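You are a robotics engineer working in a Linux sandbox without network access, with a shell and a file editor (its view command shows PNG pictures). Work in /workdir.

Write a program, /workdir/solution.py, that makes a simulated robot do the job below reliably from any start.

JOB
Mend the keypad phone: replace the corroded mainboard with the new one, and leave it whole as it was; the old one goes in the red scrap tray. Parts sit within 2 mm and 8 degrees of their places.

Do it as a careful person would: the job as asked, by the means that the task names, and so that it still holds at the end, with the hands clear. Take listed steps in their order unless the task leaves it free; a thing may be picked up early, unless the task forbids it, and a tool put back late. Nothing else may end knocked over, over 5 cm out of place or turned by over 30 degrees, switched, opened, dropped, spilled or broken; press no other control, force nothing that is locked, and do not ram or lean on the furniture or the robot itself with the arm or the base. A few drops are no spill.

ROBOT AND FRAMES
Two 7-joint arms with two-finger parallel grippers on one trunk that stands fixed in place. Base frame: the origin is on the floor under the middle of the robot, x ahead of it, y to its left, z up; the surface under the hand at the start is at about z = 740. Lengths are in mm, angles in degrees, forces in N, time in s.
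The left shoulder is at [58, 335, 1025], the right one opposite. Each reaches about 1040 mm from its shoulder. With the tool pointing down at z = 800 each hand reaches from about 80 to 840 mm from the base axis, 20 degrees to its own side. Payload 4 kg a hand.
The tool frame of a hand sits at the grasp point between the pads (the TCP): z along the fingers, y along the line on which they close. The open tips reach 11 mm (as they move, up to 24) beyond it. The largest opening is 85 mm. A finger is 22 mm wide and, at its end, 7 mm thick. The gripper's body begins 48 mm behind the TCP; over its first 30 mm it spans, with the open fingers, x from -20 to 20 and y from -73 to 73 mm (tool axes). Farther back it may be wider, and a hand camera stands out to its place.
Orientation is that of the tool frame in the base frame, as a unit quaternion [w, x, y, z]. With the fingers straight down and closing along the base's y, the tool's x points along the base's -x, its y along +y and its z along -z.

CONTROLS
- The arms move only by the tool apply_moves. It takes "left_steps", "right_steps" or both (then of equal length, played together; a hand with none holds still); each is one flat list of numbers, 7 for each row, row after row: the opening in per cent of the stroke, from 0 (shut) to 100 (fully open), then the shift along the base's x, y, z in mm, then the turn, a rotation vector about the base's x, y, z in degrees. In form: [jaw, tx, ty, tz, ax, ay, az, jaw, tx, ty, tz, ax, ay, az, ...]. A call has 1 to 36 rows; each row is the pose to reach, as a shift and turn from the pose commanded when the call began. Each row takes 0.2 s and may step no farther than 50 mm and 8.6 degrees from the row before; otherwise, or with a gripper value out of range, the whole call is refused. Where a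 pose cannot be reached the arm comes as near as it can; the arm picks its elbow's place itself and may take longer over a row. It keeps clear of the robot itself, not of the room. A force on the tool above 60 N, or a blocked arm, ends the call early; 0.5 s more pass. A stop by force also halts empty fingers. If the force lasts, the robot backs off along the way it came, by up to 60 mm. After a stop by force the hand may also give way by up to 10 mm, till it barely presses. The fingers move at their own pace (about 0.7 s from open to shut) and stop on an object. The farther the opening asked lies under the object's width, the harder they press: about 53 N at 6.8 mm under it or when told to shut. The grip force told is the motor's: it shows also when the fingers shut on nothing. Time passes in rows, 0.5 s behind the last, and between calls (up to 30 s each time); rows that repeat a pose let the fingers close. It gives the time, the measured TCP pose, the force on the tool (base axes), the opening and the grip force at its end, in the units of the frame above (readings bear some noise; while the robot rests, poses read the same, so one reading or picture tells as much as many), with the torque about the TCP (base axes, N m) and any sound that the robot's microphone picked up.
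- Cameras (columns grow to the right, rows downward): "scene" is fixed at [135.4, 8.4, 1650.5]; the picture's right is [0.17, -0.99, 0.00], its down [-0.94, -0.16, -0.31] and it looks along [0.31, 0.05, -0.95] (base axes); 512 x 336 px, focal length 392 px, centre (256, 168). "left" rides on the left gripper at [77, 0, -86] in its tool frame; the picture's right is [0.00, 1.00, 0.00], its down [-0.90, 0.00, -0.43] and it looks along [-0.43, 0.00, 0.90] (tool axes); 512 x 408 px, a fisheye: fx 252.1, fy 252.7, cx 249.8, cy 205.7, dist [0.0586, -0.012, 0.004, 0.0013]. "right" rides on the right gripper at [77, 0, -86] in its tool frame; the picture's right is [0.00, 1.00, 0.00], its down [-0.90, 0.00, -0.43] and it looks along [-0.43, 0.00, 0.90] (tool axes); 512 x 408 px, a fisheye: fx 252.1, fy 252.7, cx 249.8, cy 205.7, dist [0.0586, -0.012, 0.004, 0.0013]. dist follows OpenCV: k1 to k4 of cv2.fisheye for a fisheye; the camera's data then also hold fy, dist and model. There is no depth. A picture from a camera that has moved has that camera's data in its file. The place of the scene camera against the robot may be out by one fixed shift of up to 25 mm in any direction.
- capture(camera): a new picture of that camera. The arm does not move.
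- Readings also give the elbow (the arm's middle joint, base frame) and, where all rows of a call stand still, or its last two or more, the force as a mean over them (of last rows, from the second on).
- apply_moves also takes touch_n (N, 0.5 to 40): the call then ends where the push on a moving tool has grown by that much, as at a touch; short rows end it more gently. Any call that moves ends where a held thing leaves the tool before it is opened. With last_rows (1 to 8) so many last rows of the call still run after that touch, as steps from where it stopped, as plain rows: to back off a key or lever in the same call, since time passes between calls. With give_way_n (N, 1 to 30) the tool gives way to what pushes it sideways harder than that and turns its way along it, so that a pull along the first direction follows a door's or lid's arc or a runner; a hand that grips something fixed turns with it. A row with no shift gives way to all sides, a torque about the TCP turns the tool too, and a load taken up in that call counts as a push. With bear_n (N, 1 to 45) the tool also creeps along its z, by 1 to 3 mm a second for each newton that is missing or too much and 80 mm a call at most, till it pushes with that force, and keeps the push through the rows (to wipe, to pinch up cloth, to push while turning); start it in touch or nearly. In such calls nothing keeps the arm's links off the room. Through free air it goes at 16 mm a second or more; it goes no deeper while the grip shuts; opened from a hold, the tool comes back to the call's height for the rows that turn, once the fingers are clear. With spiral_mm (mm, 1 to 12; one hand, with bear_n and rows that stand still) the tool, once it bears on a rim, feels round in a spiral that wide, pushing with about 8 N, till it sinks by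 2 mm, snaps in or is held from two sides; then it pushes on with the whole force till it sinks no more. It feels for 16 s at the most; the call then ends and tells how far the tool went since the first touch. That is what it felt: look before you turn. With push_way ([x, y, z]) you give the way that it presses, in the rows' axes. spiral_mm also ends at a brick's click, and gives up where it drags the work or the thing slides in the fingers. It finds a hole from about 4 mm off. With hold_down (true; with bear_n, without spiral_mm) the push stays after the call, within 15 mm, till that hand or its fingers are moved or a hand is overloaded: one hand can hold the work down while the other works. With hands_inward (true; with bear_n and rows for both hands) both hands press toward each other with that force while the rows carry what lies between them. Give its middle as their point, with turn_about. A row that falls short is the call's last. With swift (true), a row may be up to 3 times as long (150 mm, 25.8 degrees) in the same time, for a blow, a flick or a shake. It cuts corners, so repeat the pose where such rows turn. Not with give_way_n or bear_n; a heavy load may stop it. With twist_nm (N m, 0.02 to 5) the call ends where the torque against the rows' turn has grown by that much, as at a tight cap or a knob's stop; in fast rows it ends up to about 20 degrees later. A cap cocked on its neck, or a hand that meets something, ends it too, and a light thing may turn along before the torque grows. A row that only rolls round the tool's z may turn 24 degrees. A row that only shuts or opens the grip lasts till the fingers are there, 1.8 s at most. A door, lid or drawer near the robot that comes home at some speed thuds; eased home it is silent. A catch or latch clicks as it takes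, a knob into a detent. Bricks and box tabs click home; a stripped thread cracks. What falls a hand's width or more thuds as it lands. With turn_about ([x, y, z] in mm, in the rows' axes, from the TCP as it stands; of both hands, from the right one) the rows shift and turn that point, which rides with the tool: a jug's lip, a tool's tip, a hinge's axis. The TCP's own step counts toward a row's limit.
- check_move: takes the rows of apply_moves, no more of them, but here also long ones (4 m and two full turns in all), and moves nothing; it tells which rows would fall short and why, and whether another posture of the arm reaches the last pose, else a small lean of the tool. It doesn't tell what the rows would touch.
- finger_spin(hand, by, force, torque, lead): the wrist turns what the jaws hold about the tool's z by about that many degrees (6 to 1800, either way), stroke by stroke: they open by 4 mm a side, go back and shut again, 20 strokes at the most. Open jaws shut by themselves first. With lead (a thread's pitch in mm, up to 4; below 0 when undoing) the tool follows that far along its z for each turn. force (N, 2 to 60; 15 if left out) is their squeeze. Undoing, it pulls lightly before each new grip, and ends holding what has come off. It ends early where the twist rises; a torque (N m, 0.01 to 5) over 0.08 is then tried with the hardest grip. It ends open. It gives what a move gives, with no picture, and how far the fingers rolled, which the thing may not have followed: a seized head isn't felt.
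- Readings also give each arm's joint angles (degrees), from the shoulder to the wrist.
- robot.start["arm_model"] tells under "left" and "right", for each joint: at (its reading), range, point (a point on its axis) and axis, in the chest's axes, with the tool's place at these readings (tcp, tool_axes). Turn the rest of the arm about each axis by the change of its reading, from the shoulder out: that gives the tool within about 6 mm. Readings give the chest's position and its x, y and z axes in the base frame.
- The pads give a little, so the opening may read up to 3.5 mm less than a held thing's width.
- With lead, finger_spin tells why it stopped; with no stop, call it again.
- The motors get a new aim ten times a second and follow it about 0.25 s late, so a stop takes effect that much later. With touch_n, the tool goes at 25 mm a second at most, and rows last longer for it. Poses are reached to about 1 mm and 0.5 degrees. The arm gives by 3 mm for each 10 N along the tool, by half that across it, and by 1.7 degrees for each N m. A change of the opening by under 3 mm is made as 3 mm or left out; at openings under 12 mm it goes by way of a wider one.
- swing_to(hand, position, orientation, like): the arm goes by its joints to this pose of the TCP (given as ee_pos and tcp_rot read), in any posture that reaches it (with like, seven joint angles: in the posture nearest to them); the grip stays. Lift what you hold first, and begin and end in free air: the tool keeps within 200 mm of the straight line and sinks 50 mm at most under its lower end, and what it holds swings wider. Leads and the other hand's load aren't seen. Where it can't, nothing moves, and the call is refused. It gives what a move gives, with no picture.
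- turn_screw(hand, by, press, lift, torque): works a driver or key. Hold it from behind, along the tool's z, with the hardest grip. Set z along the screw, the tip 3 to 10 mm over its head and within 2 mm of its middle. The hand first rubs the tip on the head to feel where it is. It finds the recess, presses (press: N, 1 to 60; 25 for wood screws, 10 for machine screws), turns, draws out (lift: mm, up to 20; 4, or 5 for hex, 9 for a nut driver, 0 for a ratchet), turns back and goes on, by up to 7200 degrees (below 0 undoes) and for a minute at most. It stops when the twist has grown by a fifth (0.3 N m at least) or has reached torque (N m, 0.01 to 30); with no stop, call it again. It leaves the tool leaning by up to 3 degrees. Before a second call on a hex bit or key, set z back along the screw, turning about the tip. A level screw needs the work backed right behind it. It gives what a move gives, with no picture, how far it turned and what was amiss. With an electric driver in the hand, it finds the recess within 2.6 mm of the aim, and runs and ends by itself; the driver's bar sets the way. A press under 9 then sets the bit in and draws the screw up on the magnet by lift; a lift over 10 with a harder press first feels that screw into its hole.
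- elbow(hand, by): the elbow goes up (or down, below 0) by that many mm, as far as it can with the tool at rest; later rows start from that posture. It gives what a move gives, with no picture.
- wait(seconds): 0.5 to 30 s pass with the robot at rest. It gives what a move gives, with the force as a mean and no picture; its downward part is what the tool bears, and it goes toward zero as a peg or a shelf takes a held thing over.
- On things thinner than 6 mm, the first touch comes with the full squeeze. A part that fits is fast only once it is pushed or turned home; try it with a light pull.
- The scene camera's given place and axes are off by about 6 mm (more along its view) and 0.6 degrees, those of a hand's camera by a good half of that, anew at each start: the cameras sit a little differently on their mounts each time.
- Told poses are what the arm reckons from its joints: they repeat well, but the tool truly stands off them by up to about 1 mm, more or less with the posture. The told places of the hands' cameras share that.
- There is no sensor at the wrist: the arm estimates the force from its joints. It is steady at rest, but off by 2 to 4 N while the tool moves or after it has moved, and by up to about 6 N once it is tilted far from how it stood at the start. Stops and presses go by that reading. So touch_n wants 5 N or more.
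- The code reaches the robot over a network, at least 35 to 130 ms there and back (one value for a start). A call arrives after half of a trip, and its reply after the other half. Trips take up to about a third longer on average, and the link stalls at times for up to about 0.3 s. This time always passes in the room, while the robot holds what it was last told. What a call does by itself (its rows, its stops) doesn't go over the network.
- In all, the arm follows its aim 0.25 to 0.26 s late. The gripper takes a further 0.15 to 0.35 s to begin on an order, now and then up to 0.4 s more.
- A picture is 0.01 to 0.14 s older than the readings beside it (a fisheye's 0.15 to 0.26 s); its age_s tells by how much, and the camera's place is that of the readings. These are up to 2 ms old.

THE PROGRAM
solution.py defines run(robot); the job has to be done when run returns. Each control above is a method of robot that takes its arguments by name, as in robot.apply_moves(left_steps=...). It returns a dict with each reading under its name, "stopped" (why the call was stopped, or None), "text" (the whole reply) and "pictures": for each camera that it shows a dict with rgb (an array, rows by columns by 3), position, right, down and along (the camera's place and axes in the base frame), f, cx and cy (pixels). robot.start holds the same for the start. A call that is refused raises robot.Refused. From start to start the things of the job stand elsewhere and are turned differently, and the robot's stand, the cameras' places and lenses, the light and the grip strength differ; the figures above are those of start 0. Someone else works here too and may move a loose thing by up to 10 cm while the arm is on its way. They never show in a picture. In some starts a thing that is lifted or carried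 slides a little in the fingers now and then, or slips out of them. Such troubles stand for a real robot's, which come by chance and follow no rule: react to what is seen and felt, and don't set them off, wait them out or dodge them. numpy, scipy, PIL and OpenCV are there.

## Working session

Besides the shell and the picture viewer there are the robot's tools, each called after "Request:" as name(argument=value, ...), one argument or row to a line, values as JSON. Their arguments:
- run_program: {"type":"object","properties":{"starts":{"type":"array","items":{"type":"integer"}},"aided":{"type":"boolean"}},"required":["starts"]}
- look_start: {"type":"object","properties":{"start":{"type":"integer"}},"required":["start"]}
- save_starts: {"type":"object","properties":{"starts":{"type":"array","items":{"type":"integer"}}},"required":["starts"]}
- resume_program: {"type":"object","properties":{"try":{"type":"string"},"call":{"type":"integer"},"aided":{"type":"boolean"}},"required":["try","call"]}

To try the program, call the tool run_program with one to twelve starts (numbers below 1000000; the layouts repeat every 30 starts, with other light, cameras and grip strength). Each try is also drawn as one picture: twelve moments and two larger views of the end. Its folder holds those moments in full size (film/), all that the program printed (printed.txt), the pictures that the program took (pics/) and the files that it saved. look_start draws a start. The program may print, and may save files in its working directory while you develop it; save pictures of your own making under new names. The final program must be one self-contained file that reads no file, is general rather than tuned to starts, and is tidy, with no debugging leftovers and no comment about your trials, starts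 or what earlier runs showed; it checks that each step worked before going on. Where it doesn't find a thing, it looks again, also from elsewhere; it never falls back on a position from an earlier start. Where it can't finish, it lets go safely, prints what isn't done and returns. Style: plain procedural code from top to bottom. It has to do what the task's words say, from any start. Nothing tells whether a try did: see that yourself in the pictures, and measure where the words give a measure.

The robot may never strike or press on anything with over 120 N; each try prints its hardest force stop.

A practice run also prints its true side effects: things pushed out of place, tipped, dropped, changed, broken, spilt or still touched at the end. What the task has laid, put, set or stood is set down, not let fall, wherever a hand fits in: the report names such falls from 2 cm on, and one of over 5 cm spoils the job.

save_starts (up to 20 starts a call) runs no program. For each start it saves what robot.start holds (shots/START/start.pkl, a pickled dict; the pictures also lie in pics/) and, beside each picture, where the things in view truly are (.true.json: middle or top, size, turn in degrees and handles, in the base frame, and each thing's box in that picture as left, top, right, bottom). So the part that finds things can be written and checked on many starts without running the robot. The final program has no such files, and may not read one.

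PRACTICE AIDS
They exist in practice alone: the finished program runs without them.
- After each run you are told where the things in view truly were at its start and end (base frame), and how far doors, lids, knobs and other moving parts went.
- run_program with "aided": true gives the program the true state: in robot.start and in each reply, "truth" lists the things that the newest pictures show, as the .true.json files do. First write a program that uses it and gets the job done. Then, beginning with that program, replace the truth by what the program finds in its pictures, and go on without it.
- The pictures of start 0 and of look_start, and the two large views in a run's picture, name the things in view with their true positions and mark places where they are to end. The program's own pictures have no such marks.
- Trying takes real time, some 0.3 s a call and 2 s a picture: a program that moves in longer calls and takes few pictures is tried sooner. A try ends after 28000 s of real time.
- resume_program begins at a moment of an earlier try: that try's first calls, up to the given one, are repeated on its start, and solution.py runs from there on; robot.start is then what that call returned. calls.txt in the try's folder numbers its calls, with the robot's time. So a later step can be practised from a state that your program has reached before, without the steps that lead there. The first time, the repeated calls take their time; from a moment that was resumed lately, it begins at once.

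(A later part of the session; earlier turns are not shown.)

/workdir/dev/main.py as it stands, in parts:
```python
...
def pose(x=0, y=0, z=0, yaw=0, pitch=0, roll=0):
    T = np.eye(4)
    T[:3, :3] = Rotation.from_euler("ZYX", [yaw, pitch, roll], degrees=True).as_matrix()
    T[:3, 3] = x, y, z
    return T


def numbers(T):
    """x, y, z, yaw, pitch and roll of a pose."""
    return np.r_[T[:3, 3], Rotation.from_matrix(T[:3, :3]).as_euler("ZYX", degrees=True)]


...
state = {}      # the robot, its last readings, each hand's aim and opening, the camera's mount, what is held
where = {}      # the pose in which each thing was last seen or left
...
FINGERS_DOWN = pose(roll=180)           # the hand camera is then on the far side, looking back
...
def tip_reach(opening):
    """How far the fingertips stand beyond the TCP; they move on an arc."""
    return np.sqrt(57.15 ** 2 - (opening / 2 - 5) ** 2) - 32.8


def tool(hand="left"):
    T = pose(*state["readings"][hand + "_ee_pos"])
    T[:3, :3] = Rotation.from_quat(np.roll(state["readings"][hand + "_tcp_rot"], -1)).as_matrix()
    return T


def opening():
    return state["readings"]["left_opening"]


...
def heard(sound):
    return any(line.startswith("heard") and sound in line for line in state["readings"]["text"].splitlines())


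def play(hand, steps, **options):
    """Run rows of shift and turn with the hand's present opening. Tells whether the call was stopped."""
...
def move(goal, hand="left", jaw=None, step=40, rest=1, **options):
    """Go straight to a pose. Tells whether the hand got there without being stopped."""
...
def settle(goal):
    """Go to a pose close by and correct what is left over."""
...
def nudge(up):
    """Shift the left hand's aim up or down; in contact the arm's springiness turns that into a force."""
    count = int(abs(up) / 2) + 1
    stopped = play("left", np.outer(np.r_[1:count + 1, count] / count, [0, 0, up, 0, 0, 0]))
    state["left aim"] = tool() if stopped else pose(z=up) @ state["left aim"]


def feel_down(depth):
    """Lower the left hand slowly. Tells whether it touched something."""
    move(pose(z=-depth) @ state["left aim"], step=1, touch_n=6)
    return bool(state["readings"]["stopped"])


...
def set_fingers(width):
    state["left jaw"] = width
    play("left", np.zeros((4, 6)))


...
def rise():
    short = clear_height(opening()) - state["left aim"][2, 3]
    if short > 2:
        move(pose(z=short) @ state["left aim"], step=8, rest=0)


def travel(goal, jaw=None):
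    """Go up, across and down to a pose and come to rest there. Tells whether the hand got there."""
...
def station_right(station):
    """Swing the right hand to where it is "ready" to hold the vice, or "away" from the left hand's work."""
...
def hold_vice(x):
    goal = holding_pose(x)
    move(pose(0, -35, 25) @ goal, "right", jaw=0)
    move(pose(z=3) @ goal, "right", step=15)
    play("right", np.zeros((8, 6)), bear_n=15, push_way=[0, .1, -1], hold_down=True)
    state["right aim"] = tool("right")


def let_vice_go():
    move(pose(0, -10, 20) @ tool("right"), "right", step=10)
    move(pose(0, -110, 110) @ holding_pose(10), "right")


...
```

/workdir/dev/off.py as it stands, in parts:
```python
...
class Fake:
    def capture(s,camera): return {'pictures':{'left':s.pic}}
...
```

```bash
cd /workdir && ls runs/024_start26/pics runs/024_start9/pics | head -30; ls runs/0{08,09,10,11,12,13}*/*.pkl | tr '\n' ' ' | sed 's/runs\///g' | cut -c1-3500; python3 - <<'E'
import cv2,glob,numpy as np
f=sorted(glob.glob('runs/024_start26/pics/*right.png'))[-3:]
ims=[cv2.resize(cv2.imread(x)[40:300,60:460],None,fx=2.2,fy=2.2,interpolation=cv2.INTER_CUBIC) for x in f[:2]]
cv2.imwrite('/tmp/o.png',np.hstack(ims))
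E
```

```text
runs/024_start26/pics:
000_left.json
000_left.png
000_right.json
000_right.png
000_scene.json
000_scene.png
046_right.json
046_right.png
110_right.json
110_right.png
175_right.json
175_right.png

runs/024_start9/pics:
000_left.json
000_left.png
000_right.json
000_right.png
000_scene.json
000_scene.png
042_right.json
042_right.png
100_right.json
100_right.png
141_right.json
141_right.png
008_start0/hs.pkl 010_start0/door_grip.pkl 010_start0/door_held.pkl 011_start0/bat_grip.pkl 011_start0/bat_held.pkl 011_start0/bat_put.pkl 011_start0/cap_grip.pkl 011_start0/cap_held.pkl 011_start0/cap_put.pkl 011_start0/door_grip.pkl 011_start0/door_held.pkl 011_start0/door_put.pkl 011_start0/frame_grip.pkl 011_start0/frame_held.pkl 011_start0/frame_put.pkl 011_start0/ringer_grip.pkl 011_start0/ringer_held.pkl 011_start0/ringer_put.pkl 011_start0/s5_a.pkl 011_start0/s5_b.pkl 012_start0/bat_grip.pkl 012_start0/bat_held.pkl 012_start0/bat_put.pkl 012_start0/cap_grip.pkl 012_start0/cap_held.pkl 012_start0/cap_put.pkl 012_start0/door_grip.pkl 012_start0/door_held.pkl 012_start0/door_put.pkl 012_start0/ringer_grip.pkl 012_start1/bat_grip.pkl 012_start1/cap_grip.pkl 012_start1/cap_held.pkl 012_start1/cap_put.pkl 012_start1/door_grip.pkl 012_start1/door_held.pkl 012_start1/door_put.pkl 012_start7/bat_grip.pkl 012_start7/cap_grip.pkl 012_start7/cap_held.pkl 012_start7/cap_put.pkl 012_start7/door_grip.pkl 012_start7/door_held.pkl 012_start7/door_put.pkl 013_start1/bat_grip.pkl 013_start1/bat_held.pkl 013_start1/bat_put.pkl 013_start1/cap_grip.pkl 013_start1/cap_held.pkl 013_start1/cap_put.pkl 013_start1/door_grip.pkl 013_start1/door_held.pkl 013_start1/door_put.pkl 013_start1/frame_grip.pkl 013_start1/frame_held.pkl 013_start1/frame_put.pkl 013_start1/ringer_grip.pkl 013_start1/ringer_held.pkl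 013_start1/ringer_put.pkl 013_start1/s5_a.pkl 013_start1/s5_b.pkl 013_start7/bat_grip.pkl 013_start7/bat_held.pkl 013_start7/bat_put.pkl 013_start7/cap_grip.pkl 013_start7/cap_held.pkl 013_start7/cap_put.pkl 013_start7/door_grip.pkl 013_start7/door_held.pkl 013_start7/door_put.pkl 013_start7/frame_grip.pkl 013_start7/frame_held.pkl 013_start7/frame_put.pkl 013_start7/ringer_grip.pkl 013_start7/ringer_held.pkl 013_start7/ringer_put.pkl 013_start7/s5_a.pkl 013_start7/s5_b.pkl ls: cannot access 'runs/009*/*.pkl': No such file or directory
```

View /tmp/o.png

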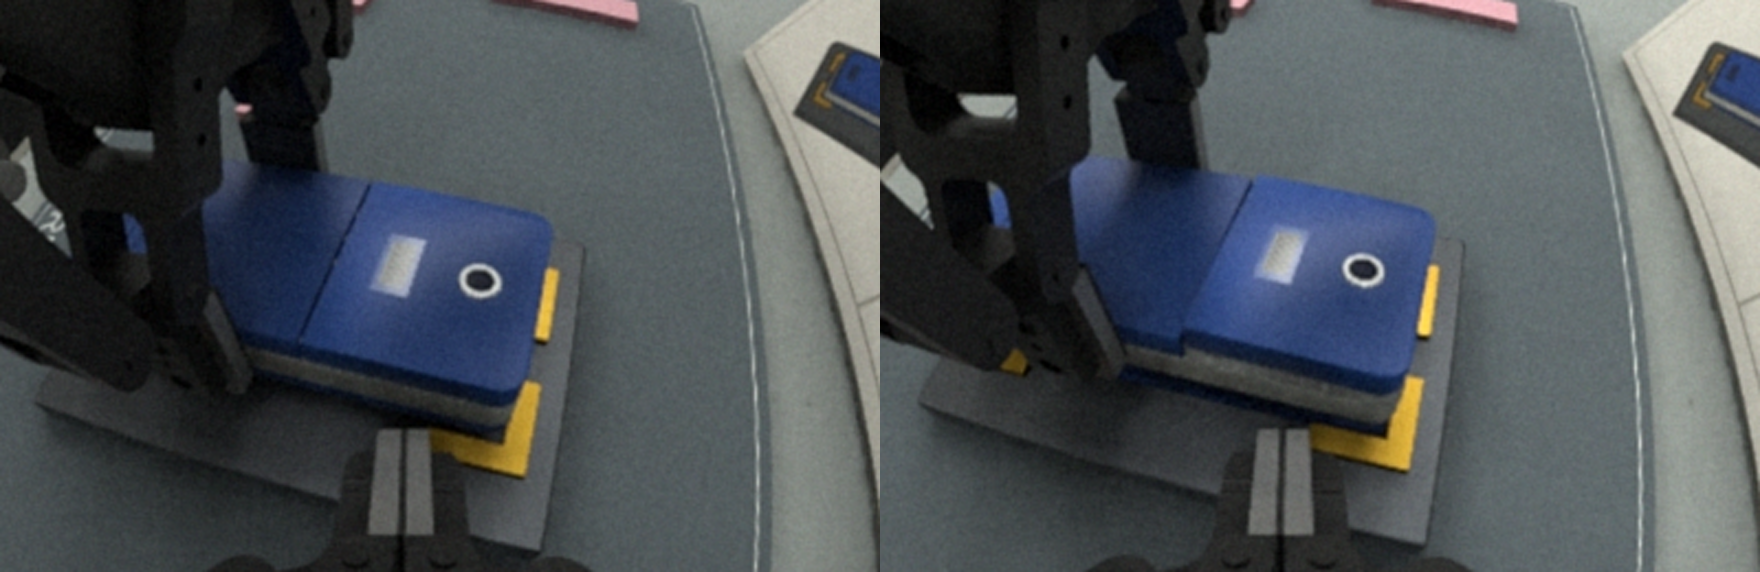

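```bash
cd /workdir && cat > dev/x2.py <<'E'

def run(robot):
    np.set_printoptions(precision=1, suppress=True, linewidth=200)
    state.update(robot=robot, readings=robot.start, held=None, station=None, mount=np.eye(4))
    for hand in ("left", "right"):
        state[hand + " aim"], state[hand + " jaw"] = tool(hand), robot.start[hand + "_opening"]
    c=[t for t in robot.start['truth'] if 'vice' in t['name']][0]['centre']; V=where['vice']=pose(c[0],c[1],758)
    station_right('ready')
    way = 1 if state["readings"]["left_joint angles"][6] > 0 else -1
    for yaw in (180,-90*way,0): move(V@pose(0,0,100,yaw)@FINGERS_DOWN)
    def who():
        p=robot.capture(camera='right')['truth']; print('\n ',{t['name']:(t['foot_top_z'],t['tilt']) for t in p if t['name'] in('front shell','mid frame','phone vice','battery cover')})
    g=V@pose(GX,0,8.2+tip_reach(54))@FINGERS_DOWN
    travel(g,62); settle(g); set_fingers(40); hold_vice(40); g=tool(); R=lambda:state['readings']
    f0=np.array(R()['left_wrist_force']); t0=np.array(R()['left_wrist_torque'])
    for i in range(N):
        play('left',np.array([STEP]*3),turn_about=ABOUT)
        print('F',np.array(R()['left_wrist_force'])-f0,'T',(np.array(R()['left_wrist_torque'])-t0).round(2).tolist(),numbers(tool()@FINGERS_DOWN)[[2,4,5]]-[g[2,3],0,0],'POP'*heard('pop'),R()['stopped'] or '')
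        if heard('pop') or R()['stopped']: break
    who()
E
(cat dev/main.py dev/x2.py; echo "GX=-15; N=10; STEP=[0,0,0,-.8,0,0]; ABOUT=[0,27,-23]") > solution.py
```

```text
(no output)
```

Request:
run_program(
  starts=[9,1,4],
  aided=true,
)

```text
start 9: the program ran to its end; ended at 29 s after 14 calls; force stops 0; side effects: kp vice is still touched; kp mid is still touched; kp door is still touched; picture: runs/025_start9/film.png
truly, at the start (base frame, mm): new mainboard middle [435.0, -50.0, 756.0], turned -90.0 degrees; front shell middle [380.0, 65.0, 763.0], turned -90.0 degrees; mid frame middle [380.0, 65.0, 769.0], turned -90.0 degrees; battery cover middle [355.0, 65.0, 777.0], turned -90.0 degrees; camera cover middle [417.0, 65.0, 777.0], turned -90.0 degrees; red scrap tray top [335.0, -170.0, 750.0], turned -90.0 degrees; keypad phone leaflet middle [684.0, 73.0, 873.0], turned -100.0 degrees; phone vice middle [380.0, 65.0, 754.0], turned -90.0 degrees; grey work board middle [380.0, 65.0, 747.0], turned -90.0 degrees; scrap tray middle [335.0, -170.0, 755.0], turned -90.0 degrees
truly, at the end (base frame, mm): new mainboard middle [435.0, -50.0, 755.0], turned -90.0 degrees; front shell middle [380.0, 65.0, 762.0], turned -90.0 degrees; mid frame middle [380.0, 65.0, 769.0], turned -90.0 degrees; battery cover middle [355.0, 65.0, 777.0], turned -90.0 degrees; camera cover middle [417.0, 65.0, 777.0], turned -90.0 degrees; red scrap tray top [335.0, -170.0, 750.0], turned -90.0 degrees; phone vice middle [380.0, 65.0, 753.0], turned -90.0 degrees; grey work board middle [380.0, 65.0, 747.0], turned -90.0 degrees; scrap tray middle [335.0, -170.0, 755.0], turned -90.0 degrees; keypad phone leaflet middle [684.0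, 73.0, 873.0], turned -100.0 degrees
F [ 0.9 -2.  -2.9] T [0.14, 0.06, 0.02] [ 0.1  0.2 -0.2]  
F [ 0.6 -2.6 -1.6] T [0.7, 0.12, 0.16] [ 0.1  0.1 -0.5] POP 

  {'front shell': ([758.0, 767.0], 0), 'mid frame': ([763.0, 775.0], 0), 'battery cover': ([772.0, 781.0], 0), 'phone vice': ([746.0, 761.0], 0)}

start 1: the program ran to its end; ended at 31 s after 17 calls; force stops 0; side effects: kp vice is still touched; kp mid is still touched; kp door is still touched; picture: runs/025_start1/film.png
truly, at the start (base frame, mm): new mainboard middle [435.0, 50.0, 756.0], turned -90.0 degrees; front shell middle [380.0, 165.0, 763.0], turned -90.0 degrees; mid frame middle [380.0, 165.0, 769.0], turned -90.0 degrees; battery cover middle [355.0, 165.0, 777.0], turned -90.0 degrees; camera cover middle [417.0, 165.0, 777.0], turned -90.0 degrees; red scrap tray top [335.0, -70.0, 750.0], turned -90.0 degrees; scrap tray middle [335.0, -70.0, 755.0], turned -90.0 degrees; keypad phone leaflet middle [700.0, 119.0, 873.0], turned -95.0 degrees; phone vice middle [380.0, 165.0, 754.0], turned -90.0 degrees; grey work board middle [380.0, 165.0, 747.0], turned -90.0 degrees
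truly, at the end (base frame, mm): new mainboard middle [435.0, 50.0, 755.0], turned -90.0 degrees; front shell middle [380.0, 165.0, 762.0], turned -90.0 degrees; mid frame middle [380.0, 165.0, 768.0], turned -90.0 degrees; battery cover middle [355.0, 165.0, 777.0], turned -90.0 degrees; camera cover middle [417.0, 165.0, 777.0], turned -90.0 degrees; red scrap tray top [335.0, -70.0, 750.0], turned -90.0 degrees; phone vice middle [380.0, 165.0, 753.0], turned -90.0 degrees; grey work board middle [380.0, 165.0, 747.0], turned -90.0 degrees; scrap tray middle [335.0, -70.0, 755.0], turned -90.0 degrees; keypad phone leaflet middle [700.0, 119.0, 873.0], turned -95.0 degrees
F [ 1.4 -0.9 -1.4] T [0.17, 0.13, -0.11] [ 0.  -0.  -0.2]  
F [-0.2 -2.   0.5] T [0.65, -0.04, 0.14] [ 0.  -0.  -0.3] POP 

  {'front shell': ([758.0, 767.0], 0), 'mid frame': ([763.0, 774.0], 0), 'battery cover': ([772.0, 781.0], 0), 'phone vice': ([745.0, 761.0], 0)}

start 4: the program ran to its end; ended at 29 s after 15 calls; force stops 0; side effects: kp vice is still touched; kp mid is still touched; kp door is still touched; picture: runs/025_start4/film.png
truly, at the start (base frame, mm): new mainboard middle [435.0, 0.0, 756.0], turned -90.0 degrees; front shell middle [380.0, 115.0, 763.0], turned -90.0 degrees; mid frame middle [380.0, 115.0, 769.0], turned -90.0 degrees; battery cover middle [355.0, 115.0, 777.0], turned -90.0 degrees; camera cover middle [417.0, 115.0, 777.0], turned -90.0 degrees; red scrap tray top [335.0, -120.0, 750.0], turned -90.0 degrees; keypad phone leaflet middle [670.0, 51.0, 873.0], turned -85.0 degrees; scrap tray middle [335.0, -120.0, 755.0], turned -90.0 degrees; phone vice middle [380.0, 115.0, 754.0], turned -90.0 degrees; grey work board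 middle [380.0, 115.0, 747.0], turned -90.0 degrees
truly, at the end (base frame, mm): new mainboard middle [435.0, 0.0, 755.0], turned -90.0 degrees; front shell middle [380.0, 115.0, 762.0], turned -90.0 degrees; mid frame middle [380.0, 115.0, 768.0], turned -90.0 degrees; battery cover middle [355.0, 116.0, 777.0], turned -90.0 degrees; camera cover middle [417.0, 115.0, 777.0], turned -90.0 degrees; red scrap tray top [335.0, -120.0, 749.0], turned -90.0 degrees; phone vice middle [380.0, 115.0, 753.0], turned -90.0 degrees; grey work board middle [380.0, 115.0, 747.0], turned -90.0 degrees; scrap tray middle [335.0, -120.0, 754.0], turned -90.0 degrees; keypad phone leaflet middle [670.0, 51.0, 873.0], turned -85.0 degrees
F [-1.  -0.7 -0.1] T [0.27, -0.08, -0.04] [ 0.  -0.  -0.2]  
F [-0.8 -2.2  0.7] T [0.68, -0.09, 0.05] [ 0.   0.1 -0.2] POP 

  {'front shell': ([757.0, 767.0], 0), 'mid frame': ([762.0, 774.0], 0), 'battery cover': ([772.0, 781.0], 0), 'phone vice': ([745.0, 761.0], 0)}
```

```bash
cd /workdir && (cat dev/main.py dev/x2.py; echo "GX=-45; N=14; STEP=[0,0,0,0,.9,0]; ABOUT=[107,0,-23]") > solution.py
```

```text
(no output)
```

Request:
run_program(
  starts=[9,1,4],
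  aided=true,
)

```text
start 9: the program ran to its end; ended at 27 s after 13 calls; force stops 0; side effects: kp vice is still touched; kp mid is still touched; kp door is still touched; picture: runs/026_start9/film.png
truly, at the start (base frame, mm): new mainboard middle [435.0, -50.0, 756.0], turned -90.0 degrees; front shell middle [380.0, 65.0, 763.0], turned -90.0 degrees; mid frame middle [380.0, 65.0, 769.0], turned -90.0 degrees; battery cover middle [355.0, 65.0, 777.0], turned -90.0 degrees; camera cover middle [417.0, 65.0, 777.0], turned -90.0 degrees; red scrap tray top [335.0, -170.0, 750.0], turned -90.0 degrees; keypad phone leaflet middle [684.0, 73.0, 873.0], turned -100.0 degrees; phone vice middle [380.0, 65.0, 754.0], turned -90.0 degrees; grey work board middle [380.0, 65.0, 747.0], turned -90.0 degrees; scrap tray middle [335.0, -170.0, 755.0], turned -90.0 degrees
truly, at the end (base frame, mm): new mainboard middle [435.0, -50.0, 755.0], turned -90.0 degrees; front shell middle [380.0, 65.0, 762.0], turned -90.0 degrees; mid frame middle [380.0, 65.0, 769.0], turned -90.0 degrees; battery cover middle [355.0, 65.0, 777.0], turned -90.0 degrees; camera cover middle [417.0, 65.0, 777.0], turned -90.0 degrees; red scrap tray top [335.0, -170.0, 750.0], turned -90.0 degrees; phone vice middle [380.0, 65.0, 753.0], turned -90.0 degrees; grey work board middle [380.0, 65.0, 747.0], turned -90.0 degrees; scrap tray middle [335.0, -170.0, 755.0], turned -90.0 degrees; keypad phone leaflet middle [684.0, 73.0, 873.0], turned -100.0 degrees
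F [ 0.   2.8 -1.2] T [0.03, -0.15, 0.07] [0.1 0.5 0.2] POP 

  {'front shell': ([757.0, 767.0], 0), 'mid frame': ([762.0, 775.0], 0), 'battery cover': ([772.0, 781.0], 0), 'phone vice': ([745.0, 761.0], 0)}

start 1: the program ran to its end; ended at 28 s after 15 calls; force stops 0; side effects: kp vice is still touched; kp mid is still touched; kp door is still touched; picture: runs/026_start1/film.png
truly, at the start (base frame, mm): new mainboard middle [435.0, 50.0, 756.0], turned -90.0 degrees; front shell middle [380.0, 165.0, 763.0], turned -90.0 degrees; mid frame middle [380.0, 165.0, 769.0], turned -90.0 degrees; battery cover middle [355.0, 165.0, 777.0], turned -90.0 degrees; camera cover middle [417.0, 165.0, 777.0], turned -90.0 degrees; red scrap tray top [335.0, -70.0, 750.0], turned -90.0 degrees; scrap tray middle [335.0, -70.0, 755.0], turned -90.0 degrees; keypad phone leaflet middle [700.0, 119.0, 873.0], turned -95.0 degrees; phone vice middle [380.0, 165.0, 754.0], turned -90.0 degrees; grey work board middle [380.0, 165.0, 747.0], turned -90.0 degrees
truly, at the end (base frame, mm): new mainboard middle [435.0, 50.0, 755.0], turned -90.0 degrees; front shell middle [380.0, 165.0, 762.0], turned -90.0 degrees; mid frame middle [380.0, 165.0, 768.0], turned -90.0 degrees; battery cover middle [355.0, 165.0, 777.0], turned -90.0 degrees; camera cover middle [417.0, 165.0, 777.0], turned -90.0 degrees; red scrap tray top [335.0, -70.0, 749.0], turned -90.0 degrees; phone vice middle [380.0, 165.0, 753.0], turned -90.0 degrees; grey work board middle [380.0, 165.0, 747.0], turned -90.0 degrees; scrap tray middle [335.0, -70.0, 754.0], turned -90.0 degrees; keypad phone leaflet middle [700.0, 119.0, 873.0], turned -95.0 degrees
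F [ 1.4 -0.2 -3. ] T [0.06, 0.02, -0.16] [ 0.1  0.5 -0. ] POP 

  {'front shell': ([757.0, 767.0], 0), 'mid frame': ([762.0, 775.0], 0), 'battery cover': ([772.0, 781.0], 0), 'phone vice': ([745.0, 761.0], 0)}

start 4: the program ran to its end; ended at 27 s after 13 calls; force stops 0; side effects: kp vice is still touched; kp mid is still touched; kp door is still touched; picture: runs/026_start4/film.png
truly, at the start (base frame, mm): new mainboard middle [435.0, 0.0, 756.0], turned -90.0 degrees; front shell middle [380.0, 115.0, 763.0], turned -90.0 degrees; mid frame middle [380.0, 115.0, 769.0], turned -90.0 degrees; battery cover middle [355.0, 115.0, 777.0], turned -90.0 degrees; camera cover middle [417.0, 115.0, 777.0], turned -90.0 degrees; red scrap tray top [335.0, -120.0, 750.0], turned -90.0 degrees; keypad phone leaflet middle [670.0, 51.0, 873.0], turned -85.0 degrees; scrap tray middle [335.0, -120.0, 755.0], turned -90.0 degrees; phone vice middle [380.0, 115.0, 754.0], turned -90.0 degrees; grey work board middle [380.0, 115.0, 747.0], turned -90.0 degrees
truly, at the end (base frame, mm): new mainboard middle [435.0, 0.0, 755.0], turned -90.0 degrees; front shell middle [380.0, 115.0, 762.0], turned -90.0 degrees; mid frame middle [380.0, 115.0, 768.0], turned -90.0 degrees; battery cover middle [355.0, 115.0, 777.0], turned -90.0 degrees; camera cover middle [417.0, 115.0, 776.0], turned -90.0 degrees; red scrap tray top [335.0, -120.0, 749.0], turned -90.0 degrees; phone vice middle [380.0, 115.0, 753.0], turned -90.0 degrees; grey work board middle [380.0, 115.0, 747.0], turned -90.0 degrees; scrap tray middle [335.0, -120.0, 754.0], turned -90.0 degrees; keypad phone leaflet middle [670.0, 51.0, 873.0], turned -85.0 degrees
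F [-1.1 -1.  -3.6] T [0.06, -0.25, -0.07] [0.2 0.5 0. ] POP 

  {'front shell': ([757.0, 767.0], 0), 'mid frame': ([762.0, 775.0], 0), 'battery cover': ([772.0, 781.0], 0), 'phone vice': ([745.0, 761.0], 0)}
```

```bash
cd /workdir && grep -n -E " 18[0-9]\.[0-9] s" runs/023_start9/calls.txt; cat > dev/x3.py <<'E'

def run(robot):
    np.set_printoptions(precision=1, suppress=True, linewidth=200)
    state.update(robot=robot, readings=robot.start, held=None, station=None, mount=np.eye(4))
    for hand in ("left", "right"):
        state[hand + " aim"], state[hand + " jaw"] = tool(hand), robot.start[hand + "_opening"]
    V=where['vice']=pose(379.5,64.1,758.3)
    move(pose(0,-10,60)@tool('right'),'right'); station_right('ready'); print(state['readings']['right_joint angles'])
    def who():
        p=robot.capture(camera='right')['truth']; print('\n ',{t['name']:(t['foot_top_z'],t['tilt']) for t in p if t['name'] in('front shell','mid frame','phone vice')})
    g=V@pose(GX,0,8.2+tip_reach(54))@FINGERS_DOWN
    travel(g,62); settle(g); set_fingers(46)
    if HOLD is not None: hold_vice(HOLD)
    g=tool(); R=lambda:state['readings']
    f0=np.array(R()['left_wrist_force']); t0=np.array(R()['left_wrist_torque'])
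    for i in range(N):
        play('left',np.array([STEP]*3),turn_about=ABOUT)
        print('F',np.array(R()['left_wrist_force'])-f0,'T',(np.array(R()['left_wrist_torque'])-t0).round(2).tolist(),numbers(tool()@FINGERS_DOWN)[[2,4,5]]-[g[2,3],0,0],'POP'*heard('pop'),R()['stopped'] or '')
        if heard('pop') or R()['stopped']: break
    for i in range(6):
        nudge(1); print(R()['left_wrist_force'][2],'POP'*heard('pop'),end=' ')
    who()
E
(cat dev/main.py dev/x3.py; echo "GX=0; HOLD=40; N=14; STEP=[0,0,0,-.4,0,0]; ABOUT=[0,27,-23]") > solution.py
```

```text
121:121 180.4 s apply_moves
122:122 180.5 s capture
123:123 181.8 s apply_moves
124:124 181.9 s capture
125:125 183.2 s apply_moves
126:126 183.3 s capture
127:127 186.0 s apply_moves
128:128 187.0 s apply_moves
129:129 189.5 s apply_moves
```

Request:
resume_program(
  try="023_start9",
  call=125,
  aided=true,
)

```text
start 9: the program ran to its end; ended at 222 s after 28 calls; force stops 0; side effects: kp vice is still touched; kp mid is still touched; picture: runs/027_start9/film.png
truly, at the start (base frame, mm): new mainboard middle [435.0, -50.0, 756.0], turned -90.0 degrees; front shell middle [380.0, 65.0, 763.0], turned -90.0 degrees; mid frame middle [380.0, 65.0, 769.0], turned -90.0 degrees; battery cover middle [355.0, 65.0, 777.0], turned -90.0 degrees; camera cover middle [417.0, 65.0, 777.0], turned -90.0 degrees; red scrap tray top [335.0, -170.0, 750.0], turned -90.0 degrees; keypad phone leaflet middle [684.0, 73.0, 873.0], turned -100.0 degrees; phone vice middle [380.0, 65.0, 754.0], turned -90.0 degrees; grey work board middle [380.0, 65.0, 747.0], turned -90.0 degrees; scrap tray middle [335.0, -170.0, 755.0], turned -90.0 degrees
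truly, at the end (base frame, mm): new mainboard middle [435.0, -50.0, 755.0], turned -90.0 degrees; slim battery middle [424.0, 259.0, 749.0], turned -90.0 degrees; ringer middle [369.0, 260.0, 748.0], turned -90.0 degrees; front shell middle [380.0, 65.0, 762.0], turned -90.0 degrees; mid frame middle [381.0, 64.0, 777.0], turned -90.0 degrees; battery cover middle [482.0, 169.0, 750.0], turned -90.0 degrees; camera cover middle [492.0, 258.0, 750.0], turned -90.0 degrees; corroded mainboard middle [380.0, 65.0, 768.0], turned -90.0 degrees; red scrap tray top [335.0, -170.0, 749.0], turned -90.0 degrees; phone vice middle [380.0, 65.0, 753.0], turned -90.0 degrees; grey work board middle [380.0, 65.0, 747.0], turned -90.0 degrees; scrap tray middle [335.0, -170.0, 754.0], turned -90.0 degrees; keypad phone leaflet middle [684.0, 73.0, 873.0], turned -100.0 degrees
[-5.4, 38.8, 0.4, 115.4, -56.3, 67.0, 154.0]
F [ 0.2 -0.2  0.1] T [0.18, 0.01, 0.01] [ 0.  -0.1  0.1]  
F [ 0.5 -0.6  0.2] T [0.53, 0.07, 0.05] [ 0.  -0.1 -0. ]  
F [ 0.5 -0.3  0.2] T [0.47, 0.04, 0.02] [ 0.  -0.1 -0. ]  
F [-0.3 -0.6 -0.4] T [0.49, -0.13, 0.09] [ 0.   0.1 -0.1]  
F [ 0.5 -3.  -2.1] T [1.15, 0.02, -0.08] [ 0.1  0.  -0.3]  
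F [-1.2 -2.6 -1.8] T [1.18, -0.24, -0.04] [ 0.1  0.  -0.5]  
F [-1.  -2.7 -3.7] T [1.17, -0.21, 0.02] [ 0.3  0.  -0.8]  
F [-1.2 -2.3 -4. ] T [1.17, -0.2, 0.04] [ 0.2  0.  -0.9]  
F [-0.4 -4.8  2.6] T [-0.2, -0.45, 0.16] [ 5.8 -0.2 -3.8] POP 
3.5  6.2  4.7  2.3  1.9  1.7  
  {'front shell': ([758.0, 767.0], 0), 'mid frame': ([770.0, 784.0], 3), 'phone vice': ([745.0, 761.0], 0)}
```

```bash
cd /workdir && cat > dev/x3.py <<'E'

def run(robot):
    np.set_printoptions(precision=1, suppress=True, linewidth=200)
    state.update(robot=robot, readings=robot.start, held=None, station=None, mount=np.eye(4))
    for hand in ("left", "right"):
        state[hand + " aim"], state[hand + " jaw"] = tool(hand), robot.start[hand + "_opening"]
    V=where['vice']=pose(379.5,64.1,758.3)
    move(pose(0,-10,60)@tool('right'),'right'); station_right('ready')
    R=lambda:state['readings']
    def who():
        p=robot.capture(camera='right')['truth']; print('  ',{t['name']:(t['foot_top_z'],t['tilt']) for t in p if t['name'] in('front shell','mid frame','phone vice')})
    for tips,gx in ((8.2,GX),(1.2,max(GX,-28))):
        g=V@pose(gx,0,tips+tip_reach(54))@FINGERS_DOWN
        travel(g,62); settle(g); set_fingers(46)
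        if HOLD is not None: hold_vice(HOLD)
        g=tool(); f0=np.array(R()['left_wrist_force']); t0=np.array(R()['left_wrist_torque'])
        for i in range(N):
            play('left',np.array([STEP]*3),turn_about=ABOUT)
            print('F',np.array(R()['left_wrist_force'])-f0,'T',(np.array(R()['left_wrist_torque'])-t0).round(2).tolist(),numbers(tool()@FINGERS_DOWN)[[2,4,5]]-[g[2,3],0,0],[l for l in R()['text'].split('\n') if 'heard' in l],R()['stopped'] or '',opening())
            if heard('pop') or R()['stopped']: break
        who(); state['left aim']=tool(); move(pose(z=28)@g,step=5); who(); let_vice_go()
        if tips>5:
            move(pose(55,275,28)@g); feel_down(45); set_fingers(62); rise()
E
(cat dev/main.py dev/x3.py; echo "GX=0; HOLD=40; N=22; STEP=[0,0,0,-.4,0,0]; ABOUT=[0,27,-23]") > solution.py
```

```text
(no output)
```

Request:
resume_program(
  try="023_start9",
  call=125,
  aided=true,
)

```text
start 9: the program ran to its end; ended at 272 s after 54 calls; force stops 0; side effects: none; picture: runs/028_start9/film.png
truly, at the start (base frame, mm): new mainboard middle [435.0, -50.0, 756.0], turned -90.0 degrees; front shell middle [380.0, 65.0, 763.0], turned -90.0 degrees; mid frame middle [380.0, 65.0, 769.0], turned -90.0 degrees; battery cover middle [355.0, 65.0, 777.0], turned -90.0 degrees; camera cover middle [417.0, 65.0, 777.0], turned -90.0 degrees; red scrap tray top [335.0, -170.0, 750.0], turned -90.0 degrees; keypad phone leaflet middle [684.0, 73.0, 873.0], turned -100.0 degrees; phone vice middle [380.0, 65.0, 754.0], turned -90.0 degrees; grey work board middle [380.0, 65.0, 747.0], turned -90.0 degrees; scrap tray middle [335.0, -170.0, 755.0], turned -90.0 degrees
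truly, at the end (base frame, mm): new mainboard middle [435.0, -50.0, 756.0], turned -90.0 degrees; shield lid middle [356.0, 66.0, 769.0], turned -90.0 degrees; small camera middle [427.0, 66.0, 771.0], turned -89.0 degrees; slim battery middle [424.0, 259.0, 749.0], turned -90.0 degrees; ringer middle [369.0, 260.0, 749.0], turned -90.0 degrees; front shell middle [380.0, 65.0, 763.0], turned -90.0 degrees; mid frame middle [435.0, 338.0, 752.0], turned -90.0 degrees; battery cover middle [482.0, 169.0, 750.0], turned -90.0 degrees; camera cover middle [492.0, 259.0, 750.0], turned -90.0 degrees; corroded mainboard middle [380.0, 66.0, 768.0], turned -90.0 degrees; red scrap tray top [335.0, -170.0, 750.0], turned -90.0 degrees; phone vice middle [380.0, 65.0, 754.0], turned -90.0 degrees; grey work board middle [380.0, 65.0, 747.0], turned -90.0 degrees; scrap tray middle [335.0, -170.0, 755.0], turned -90.0 degrees; keypad phone leaflet middle [684.0, 73.0, 873.0], turned -100.0 degrees
F [ 0.3 -2.4  0.1] T [0.2, 0.07, 0.05] [ 0.  -0.1  0.1] []  53.9
F [ 1.5 -5.3  0. ] T [0.7, 0.14, 0.05] [ 0.1 -0.1 -0. ] []  53.9
F [ 0.3 -3.7 -0.8] T [0.34, 0.11, 0.08] [ 0.  -0.1 -0. ] []  53.9
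F [-0.1 -5.4 -3.6] T [0.65, -0.13, 0.06] [ 0.1  0.1 -0.1] []  53.9
F [ 0.  -5.9 -3.3] T [0.7, 0.1, 0.06] [ 0.1  0.  -0.2] []  53.9
F [ 0.4 -7.4 -4.6] T [1.34, -0.05, 0.07] [ 0.1  0.1 -0.3] []  53.9
F [ 0.5 -7.4 -4.4] T [1.32, -0.17, 0.03] [ 0.3 -0.2 -0.9] []  53.9
F [ 0.5 -7.7 -4.4] T [1.44, -0.14, 0.03] [ 0.3 -0.2 -1. ] []  53.9
F [-0.8 -0.4  0.7] T [0.08, -0.15, 0.17] [ 3.1  0.  -3.4] ['heard: pop']  53.9
   {'front shell': ([758.0, 767.0], 0), 'mid frame': ([764.0, 779.0], 3), 'phone vice': ([745.0, 761.0], 0)}
   {'front shell': ([758.0, 767.0], 0), 'mid frame': ([789.0, 801.0], 1), 'phone vice': ([745.0, 761.0], 0)}
F [-0.1  0.   0. ] T [-0.01, -0.02, 0.02] [ 0.  -0.2  0.3] []  53.9
F [0.3 1.6 0.3] T [0.14, -0.22, 0.18] [ 0.  -0.1  0.3] []  53.9
F [1.7 1.8 0.2] T [0.14, -0.07, 0.05] [ 0.  -0.3  0.1] []  53.9
F [ 1.8  1.4 -1.4] T [0.37, -0.12, 0.08] [ 0.1 -0.2 -0.1] []  53.9
F [ 2.  -2.  -3.4] T [1.23, -0.05, 0.12] [ 0.2 -0.1 -0.3] []  53.9
F [ 2.  -3.3 -6.3] T [0.9, -0.2, -0.06] [ 0.3 -0.1 -0.8] []  53.9
F [ 2.  -1.5 -1.3] T [1.21, -0.5, 0.41] [ 0.7 -0.1 -1.1] []  53.9
F [ 2.8 -0.3 -2.2] T [0.53, -0.23, 0.2] [ 1.   0.  -1.6] []  53.9
F [ 1.8  4.5 -1. ] T [-0.26, -0.25, 0.01] [ 3.  -0.1 -3.3] []  49.6
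F [ 1.7  4.  -1.3] T [-0.09, -0.23, 0.19] [ 3.  -0.1 -3.3] []  49.6
F [ 0.4 -0.1 -2.3] T [-0.14, -0.24, -0.03] [ 3.1 -0.1 -3.8] [] stopped in row 3 (left hand): the held thing left the tool; the commanded pose is now the measured one 49.9
   {'front shell': ([758.0, 767.0], 0), 'mid frame': ([746.0, 757.0], 0), 'phone vice': ([746.0, 761.0], 0)}
   {'front shell': ([758.0, 767.0], 0), 'mid frame': ([746.0, 757.0], 0), 'phone vice': ([745.0, 761.0], 0)}
```

```bash
cd /workdir && (cat dev/main.py dev/x3.py; echo "GX=-28; HOLD=40; N=22; STEP=[0,0,0,0,.5,0]; ABOUT=[90,0,-23]") > solution.py
```

```text
(no output)
```

Request:
resume_program(
  try="023_start9",
  call=125,
  aided=true,
)

```text
start 9: the program ran to its end; ended at 295 s after 80 calls; force stops 0; side effects: none; picture: runs/029_start9/film.png
truly, at the start (base frame, mm): new mainboard middle [435.0, -50.0, 756.0], turned -90.0 degrees; front shell middle [380.0, 65.0, 763.0], turned -90.0 degrees; mid frame middle [380.0, 65.0, 769.0], turned -90.0 degrees; battery cover middle [355.0, 65.0, 777.0], turned -90.0 degrees; camera cover middle [417.0, 65.0, 777.0], turned -90.0 degrees; red scrap tray top [335.0, -170.0, 750.0], turned -90.0 degrees; keypad phone leaflet middle [684.0, 73.0, 873.0], turned -100.0 degrees; phone vice middle [380.0, 65.0, 754.0], turned -90.0 degrees; grey work board middle [380.0, 65.0, 747.0], turned -90.0 degrees; scrap tray middle [335.0, -170.0, 755.0], turned -90.0 degrees
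truly, at the end (base frame, mm): new mainboard middle [435.0, -50.0, 756.0], turned -90.0 degrees; small camera middle [482.0, 340.0, 767.0], turned -90.0 degrees; slim battery middle [424.0, 259.0, 749.0], turned -90.0 degrees; ringer middle [369.0, 260.0, 749.0], turned -90.0 degrees; front shell middle [435.0, 340.0, 759.0], turned -90.0 degrees; mid frame middle [435.0, 340.0, 765.0], turned -90.0 degrees; battery cover middle [482.0, 169.0, 750.0], turned -90.0 degrees; camera cover middle [492.0, 259.0, 750.0], turned -90.0 degrees; red scrap tray top [335.0, -170.0, 750.0], turned -90.0 degrees; phone vice middle [379.0, 66.0, 754.0], turned -90.0 degrees; grey work board middle [380.0, 65.0, 747.0], turned -90.0 degrees; scrap tray middle [335.0, -170.0, 755.0], turned -90.0 degrees; keypad phone leaflet middle [684.0, 73.0, 873.0], turned -100.0 degrees
6] [7.2 5.8 0.2] []  53.9
F [  3.    0.2 -14.3] T [0.23, -0.48, 0.23] [8.  6.5 0.2] []  53.9
F [  3.2   0.2 -14.3] T [0.21, -0.44, 0.22] [8.  6.5 0.2] []  53.9
F [  3.5  -0.2 -15.6] T [0.08, -0.3, 0.19] [8.9 7.6 0.1] []  53.9
F [  2.6   0.3 -14.4] T [0.03, -0.2, 0.17] [9.9 7.8 0.1] []  53.9
F [  3.2   0.7 -15.4] T [-0.04, -0.15, 0.18] [10.9  8.5  0.1] []  53.9
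F [  2.6   0.9 -14.4] T [-0.08, -0.23, 0.23] [11.2  8.7  0.1] []  53.9
F [  3.1  -0.4 -14.8] T [0.11, -0.32, 0.21] [12.1  9.3  0. ] []  53.9
F [  3.4  -0.8 -14.8] T [0.11, -0.51, 0.25] [13.2  9.9  0. ] []  53.9
F [  3.3  -0.6 -14.4] T [0.09, -0.53, 0.22] [13.3 10.   0. ] []  53.9
   {'front shell': ([759.0, 785.0], 7), 'mid frame': ([764.0, 792.0], 8), 'phone vice': ([745.0, 781.0], 7)}
   {'front shell': ([789.0, 801.0], 1), 'mid frame': ([794.0, 809.0], 1), 'phone vice': ([745.0, 761.0], 0)}
F [0.5 0.2 0.1] T [-0.11, 0.05, -0.02] [0.9 0.6 0.1] []  46.1
F [0.1 0.7 0.1] T [-0.09, -0.02, -0.1] [2.1 1.1 0. ] []  46.1
F [-0.3  0.5  0.2] T [-0.19, -0.06, 0.03] [2.3 1.6 0. ] []  46.1
F [-0.8  1.3  0.2] T [-0.17, -0.09, 0.03] [ 3.4  2.1 -0.1] []  46.1
F [-1.2  0.9  0.4] T [-0.28, -0.23, 0.11] [ 4.2  2.6 -0.1] []  46.1
F [-0.3  1.   0.2] T [-0.3, -0.14, 0.13] [4.9 3.1 0.4] []  46.1
F [0.  1.1 0.3] T [-0.29, -0.05, 0.05] [5.6 3.6 0.2] []  46.1
F [0.4 1.3 0.2] T [-0.33, 0.02, 0.01] [6.9 4.1 0.2] []  46.1
F [0.  0.5 0.2] T [-0.19, -0.12, -0.05] [7.1 4.6 0.2] []  46.1
F [ 0.2 -0.2 -0.4] T [-0.05, -0.13, -0.03] [7.9 5.2 0.1] []  46.1
F [ 0.   0.  -0.7] T [-0.09, -0.18, -0.04] [8.9 5.6 0.1] []  46.1
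F [ 0.3  0.8 -0.1] T [-0.24, -0.1, 0.08] [9.9 6.1 0. ] []  46.1
F [0.2 0.4 0.1] T [-0.21, -0.27, 0.0] [10.7  6.7  0. ] []  46.1
F [0.  0.6 0. ] T [-0.35, -0.26, 0.1] [10.7  7.1 -0.1] []  46.1
F [0.4 0.6 0.4] T [-0.29, -0.17, 0.14] [11.8  7.6 -0.1] []  46.1
F [0.8 0.7 0.6] T [-0.27, -0.04, 0.16] [12.7  8.1  0.4] []  46.1
F [0.8 0.3 1. ] T [-0.19, -0.03, 0.22] [12.7  8.6  0.4] []  46.1
F [0.8 0.5 0.4] T [-0.25, -0.11, 0.19] [14.   9.1  0.2] []  46.1
F [0.2 0.6 0.7] T [-0.24, -0.14, 0.03] [14.8  9.6  0.3] []  46.1
F [0.4 0.9 0.4] T [-0.19, -0.01, -0.06] [15.7 10.1  0.1] []  46.1
F [0.6 0.5 1. ] T [-0.12, 0.01, -0.11] [16.1 10.4  0.1] []  46.1
F [0.2 0.1 1.2] T [-0.03, 0.01, -0.03] [17.5 11.   0. ] []  46.1
   {'front shell': ([753.0, 762.0], 0), 'mid frame': ([758.0, 770.0], 0), 'phone vice': ([745.0, 761.0], 0)}
   {'front shell': ([753.0, 762.0], 0), 'mid frame': ([758.0, 770.0], 0), 'phone vice': ([745.0, 761.0], 0)}
```

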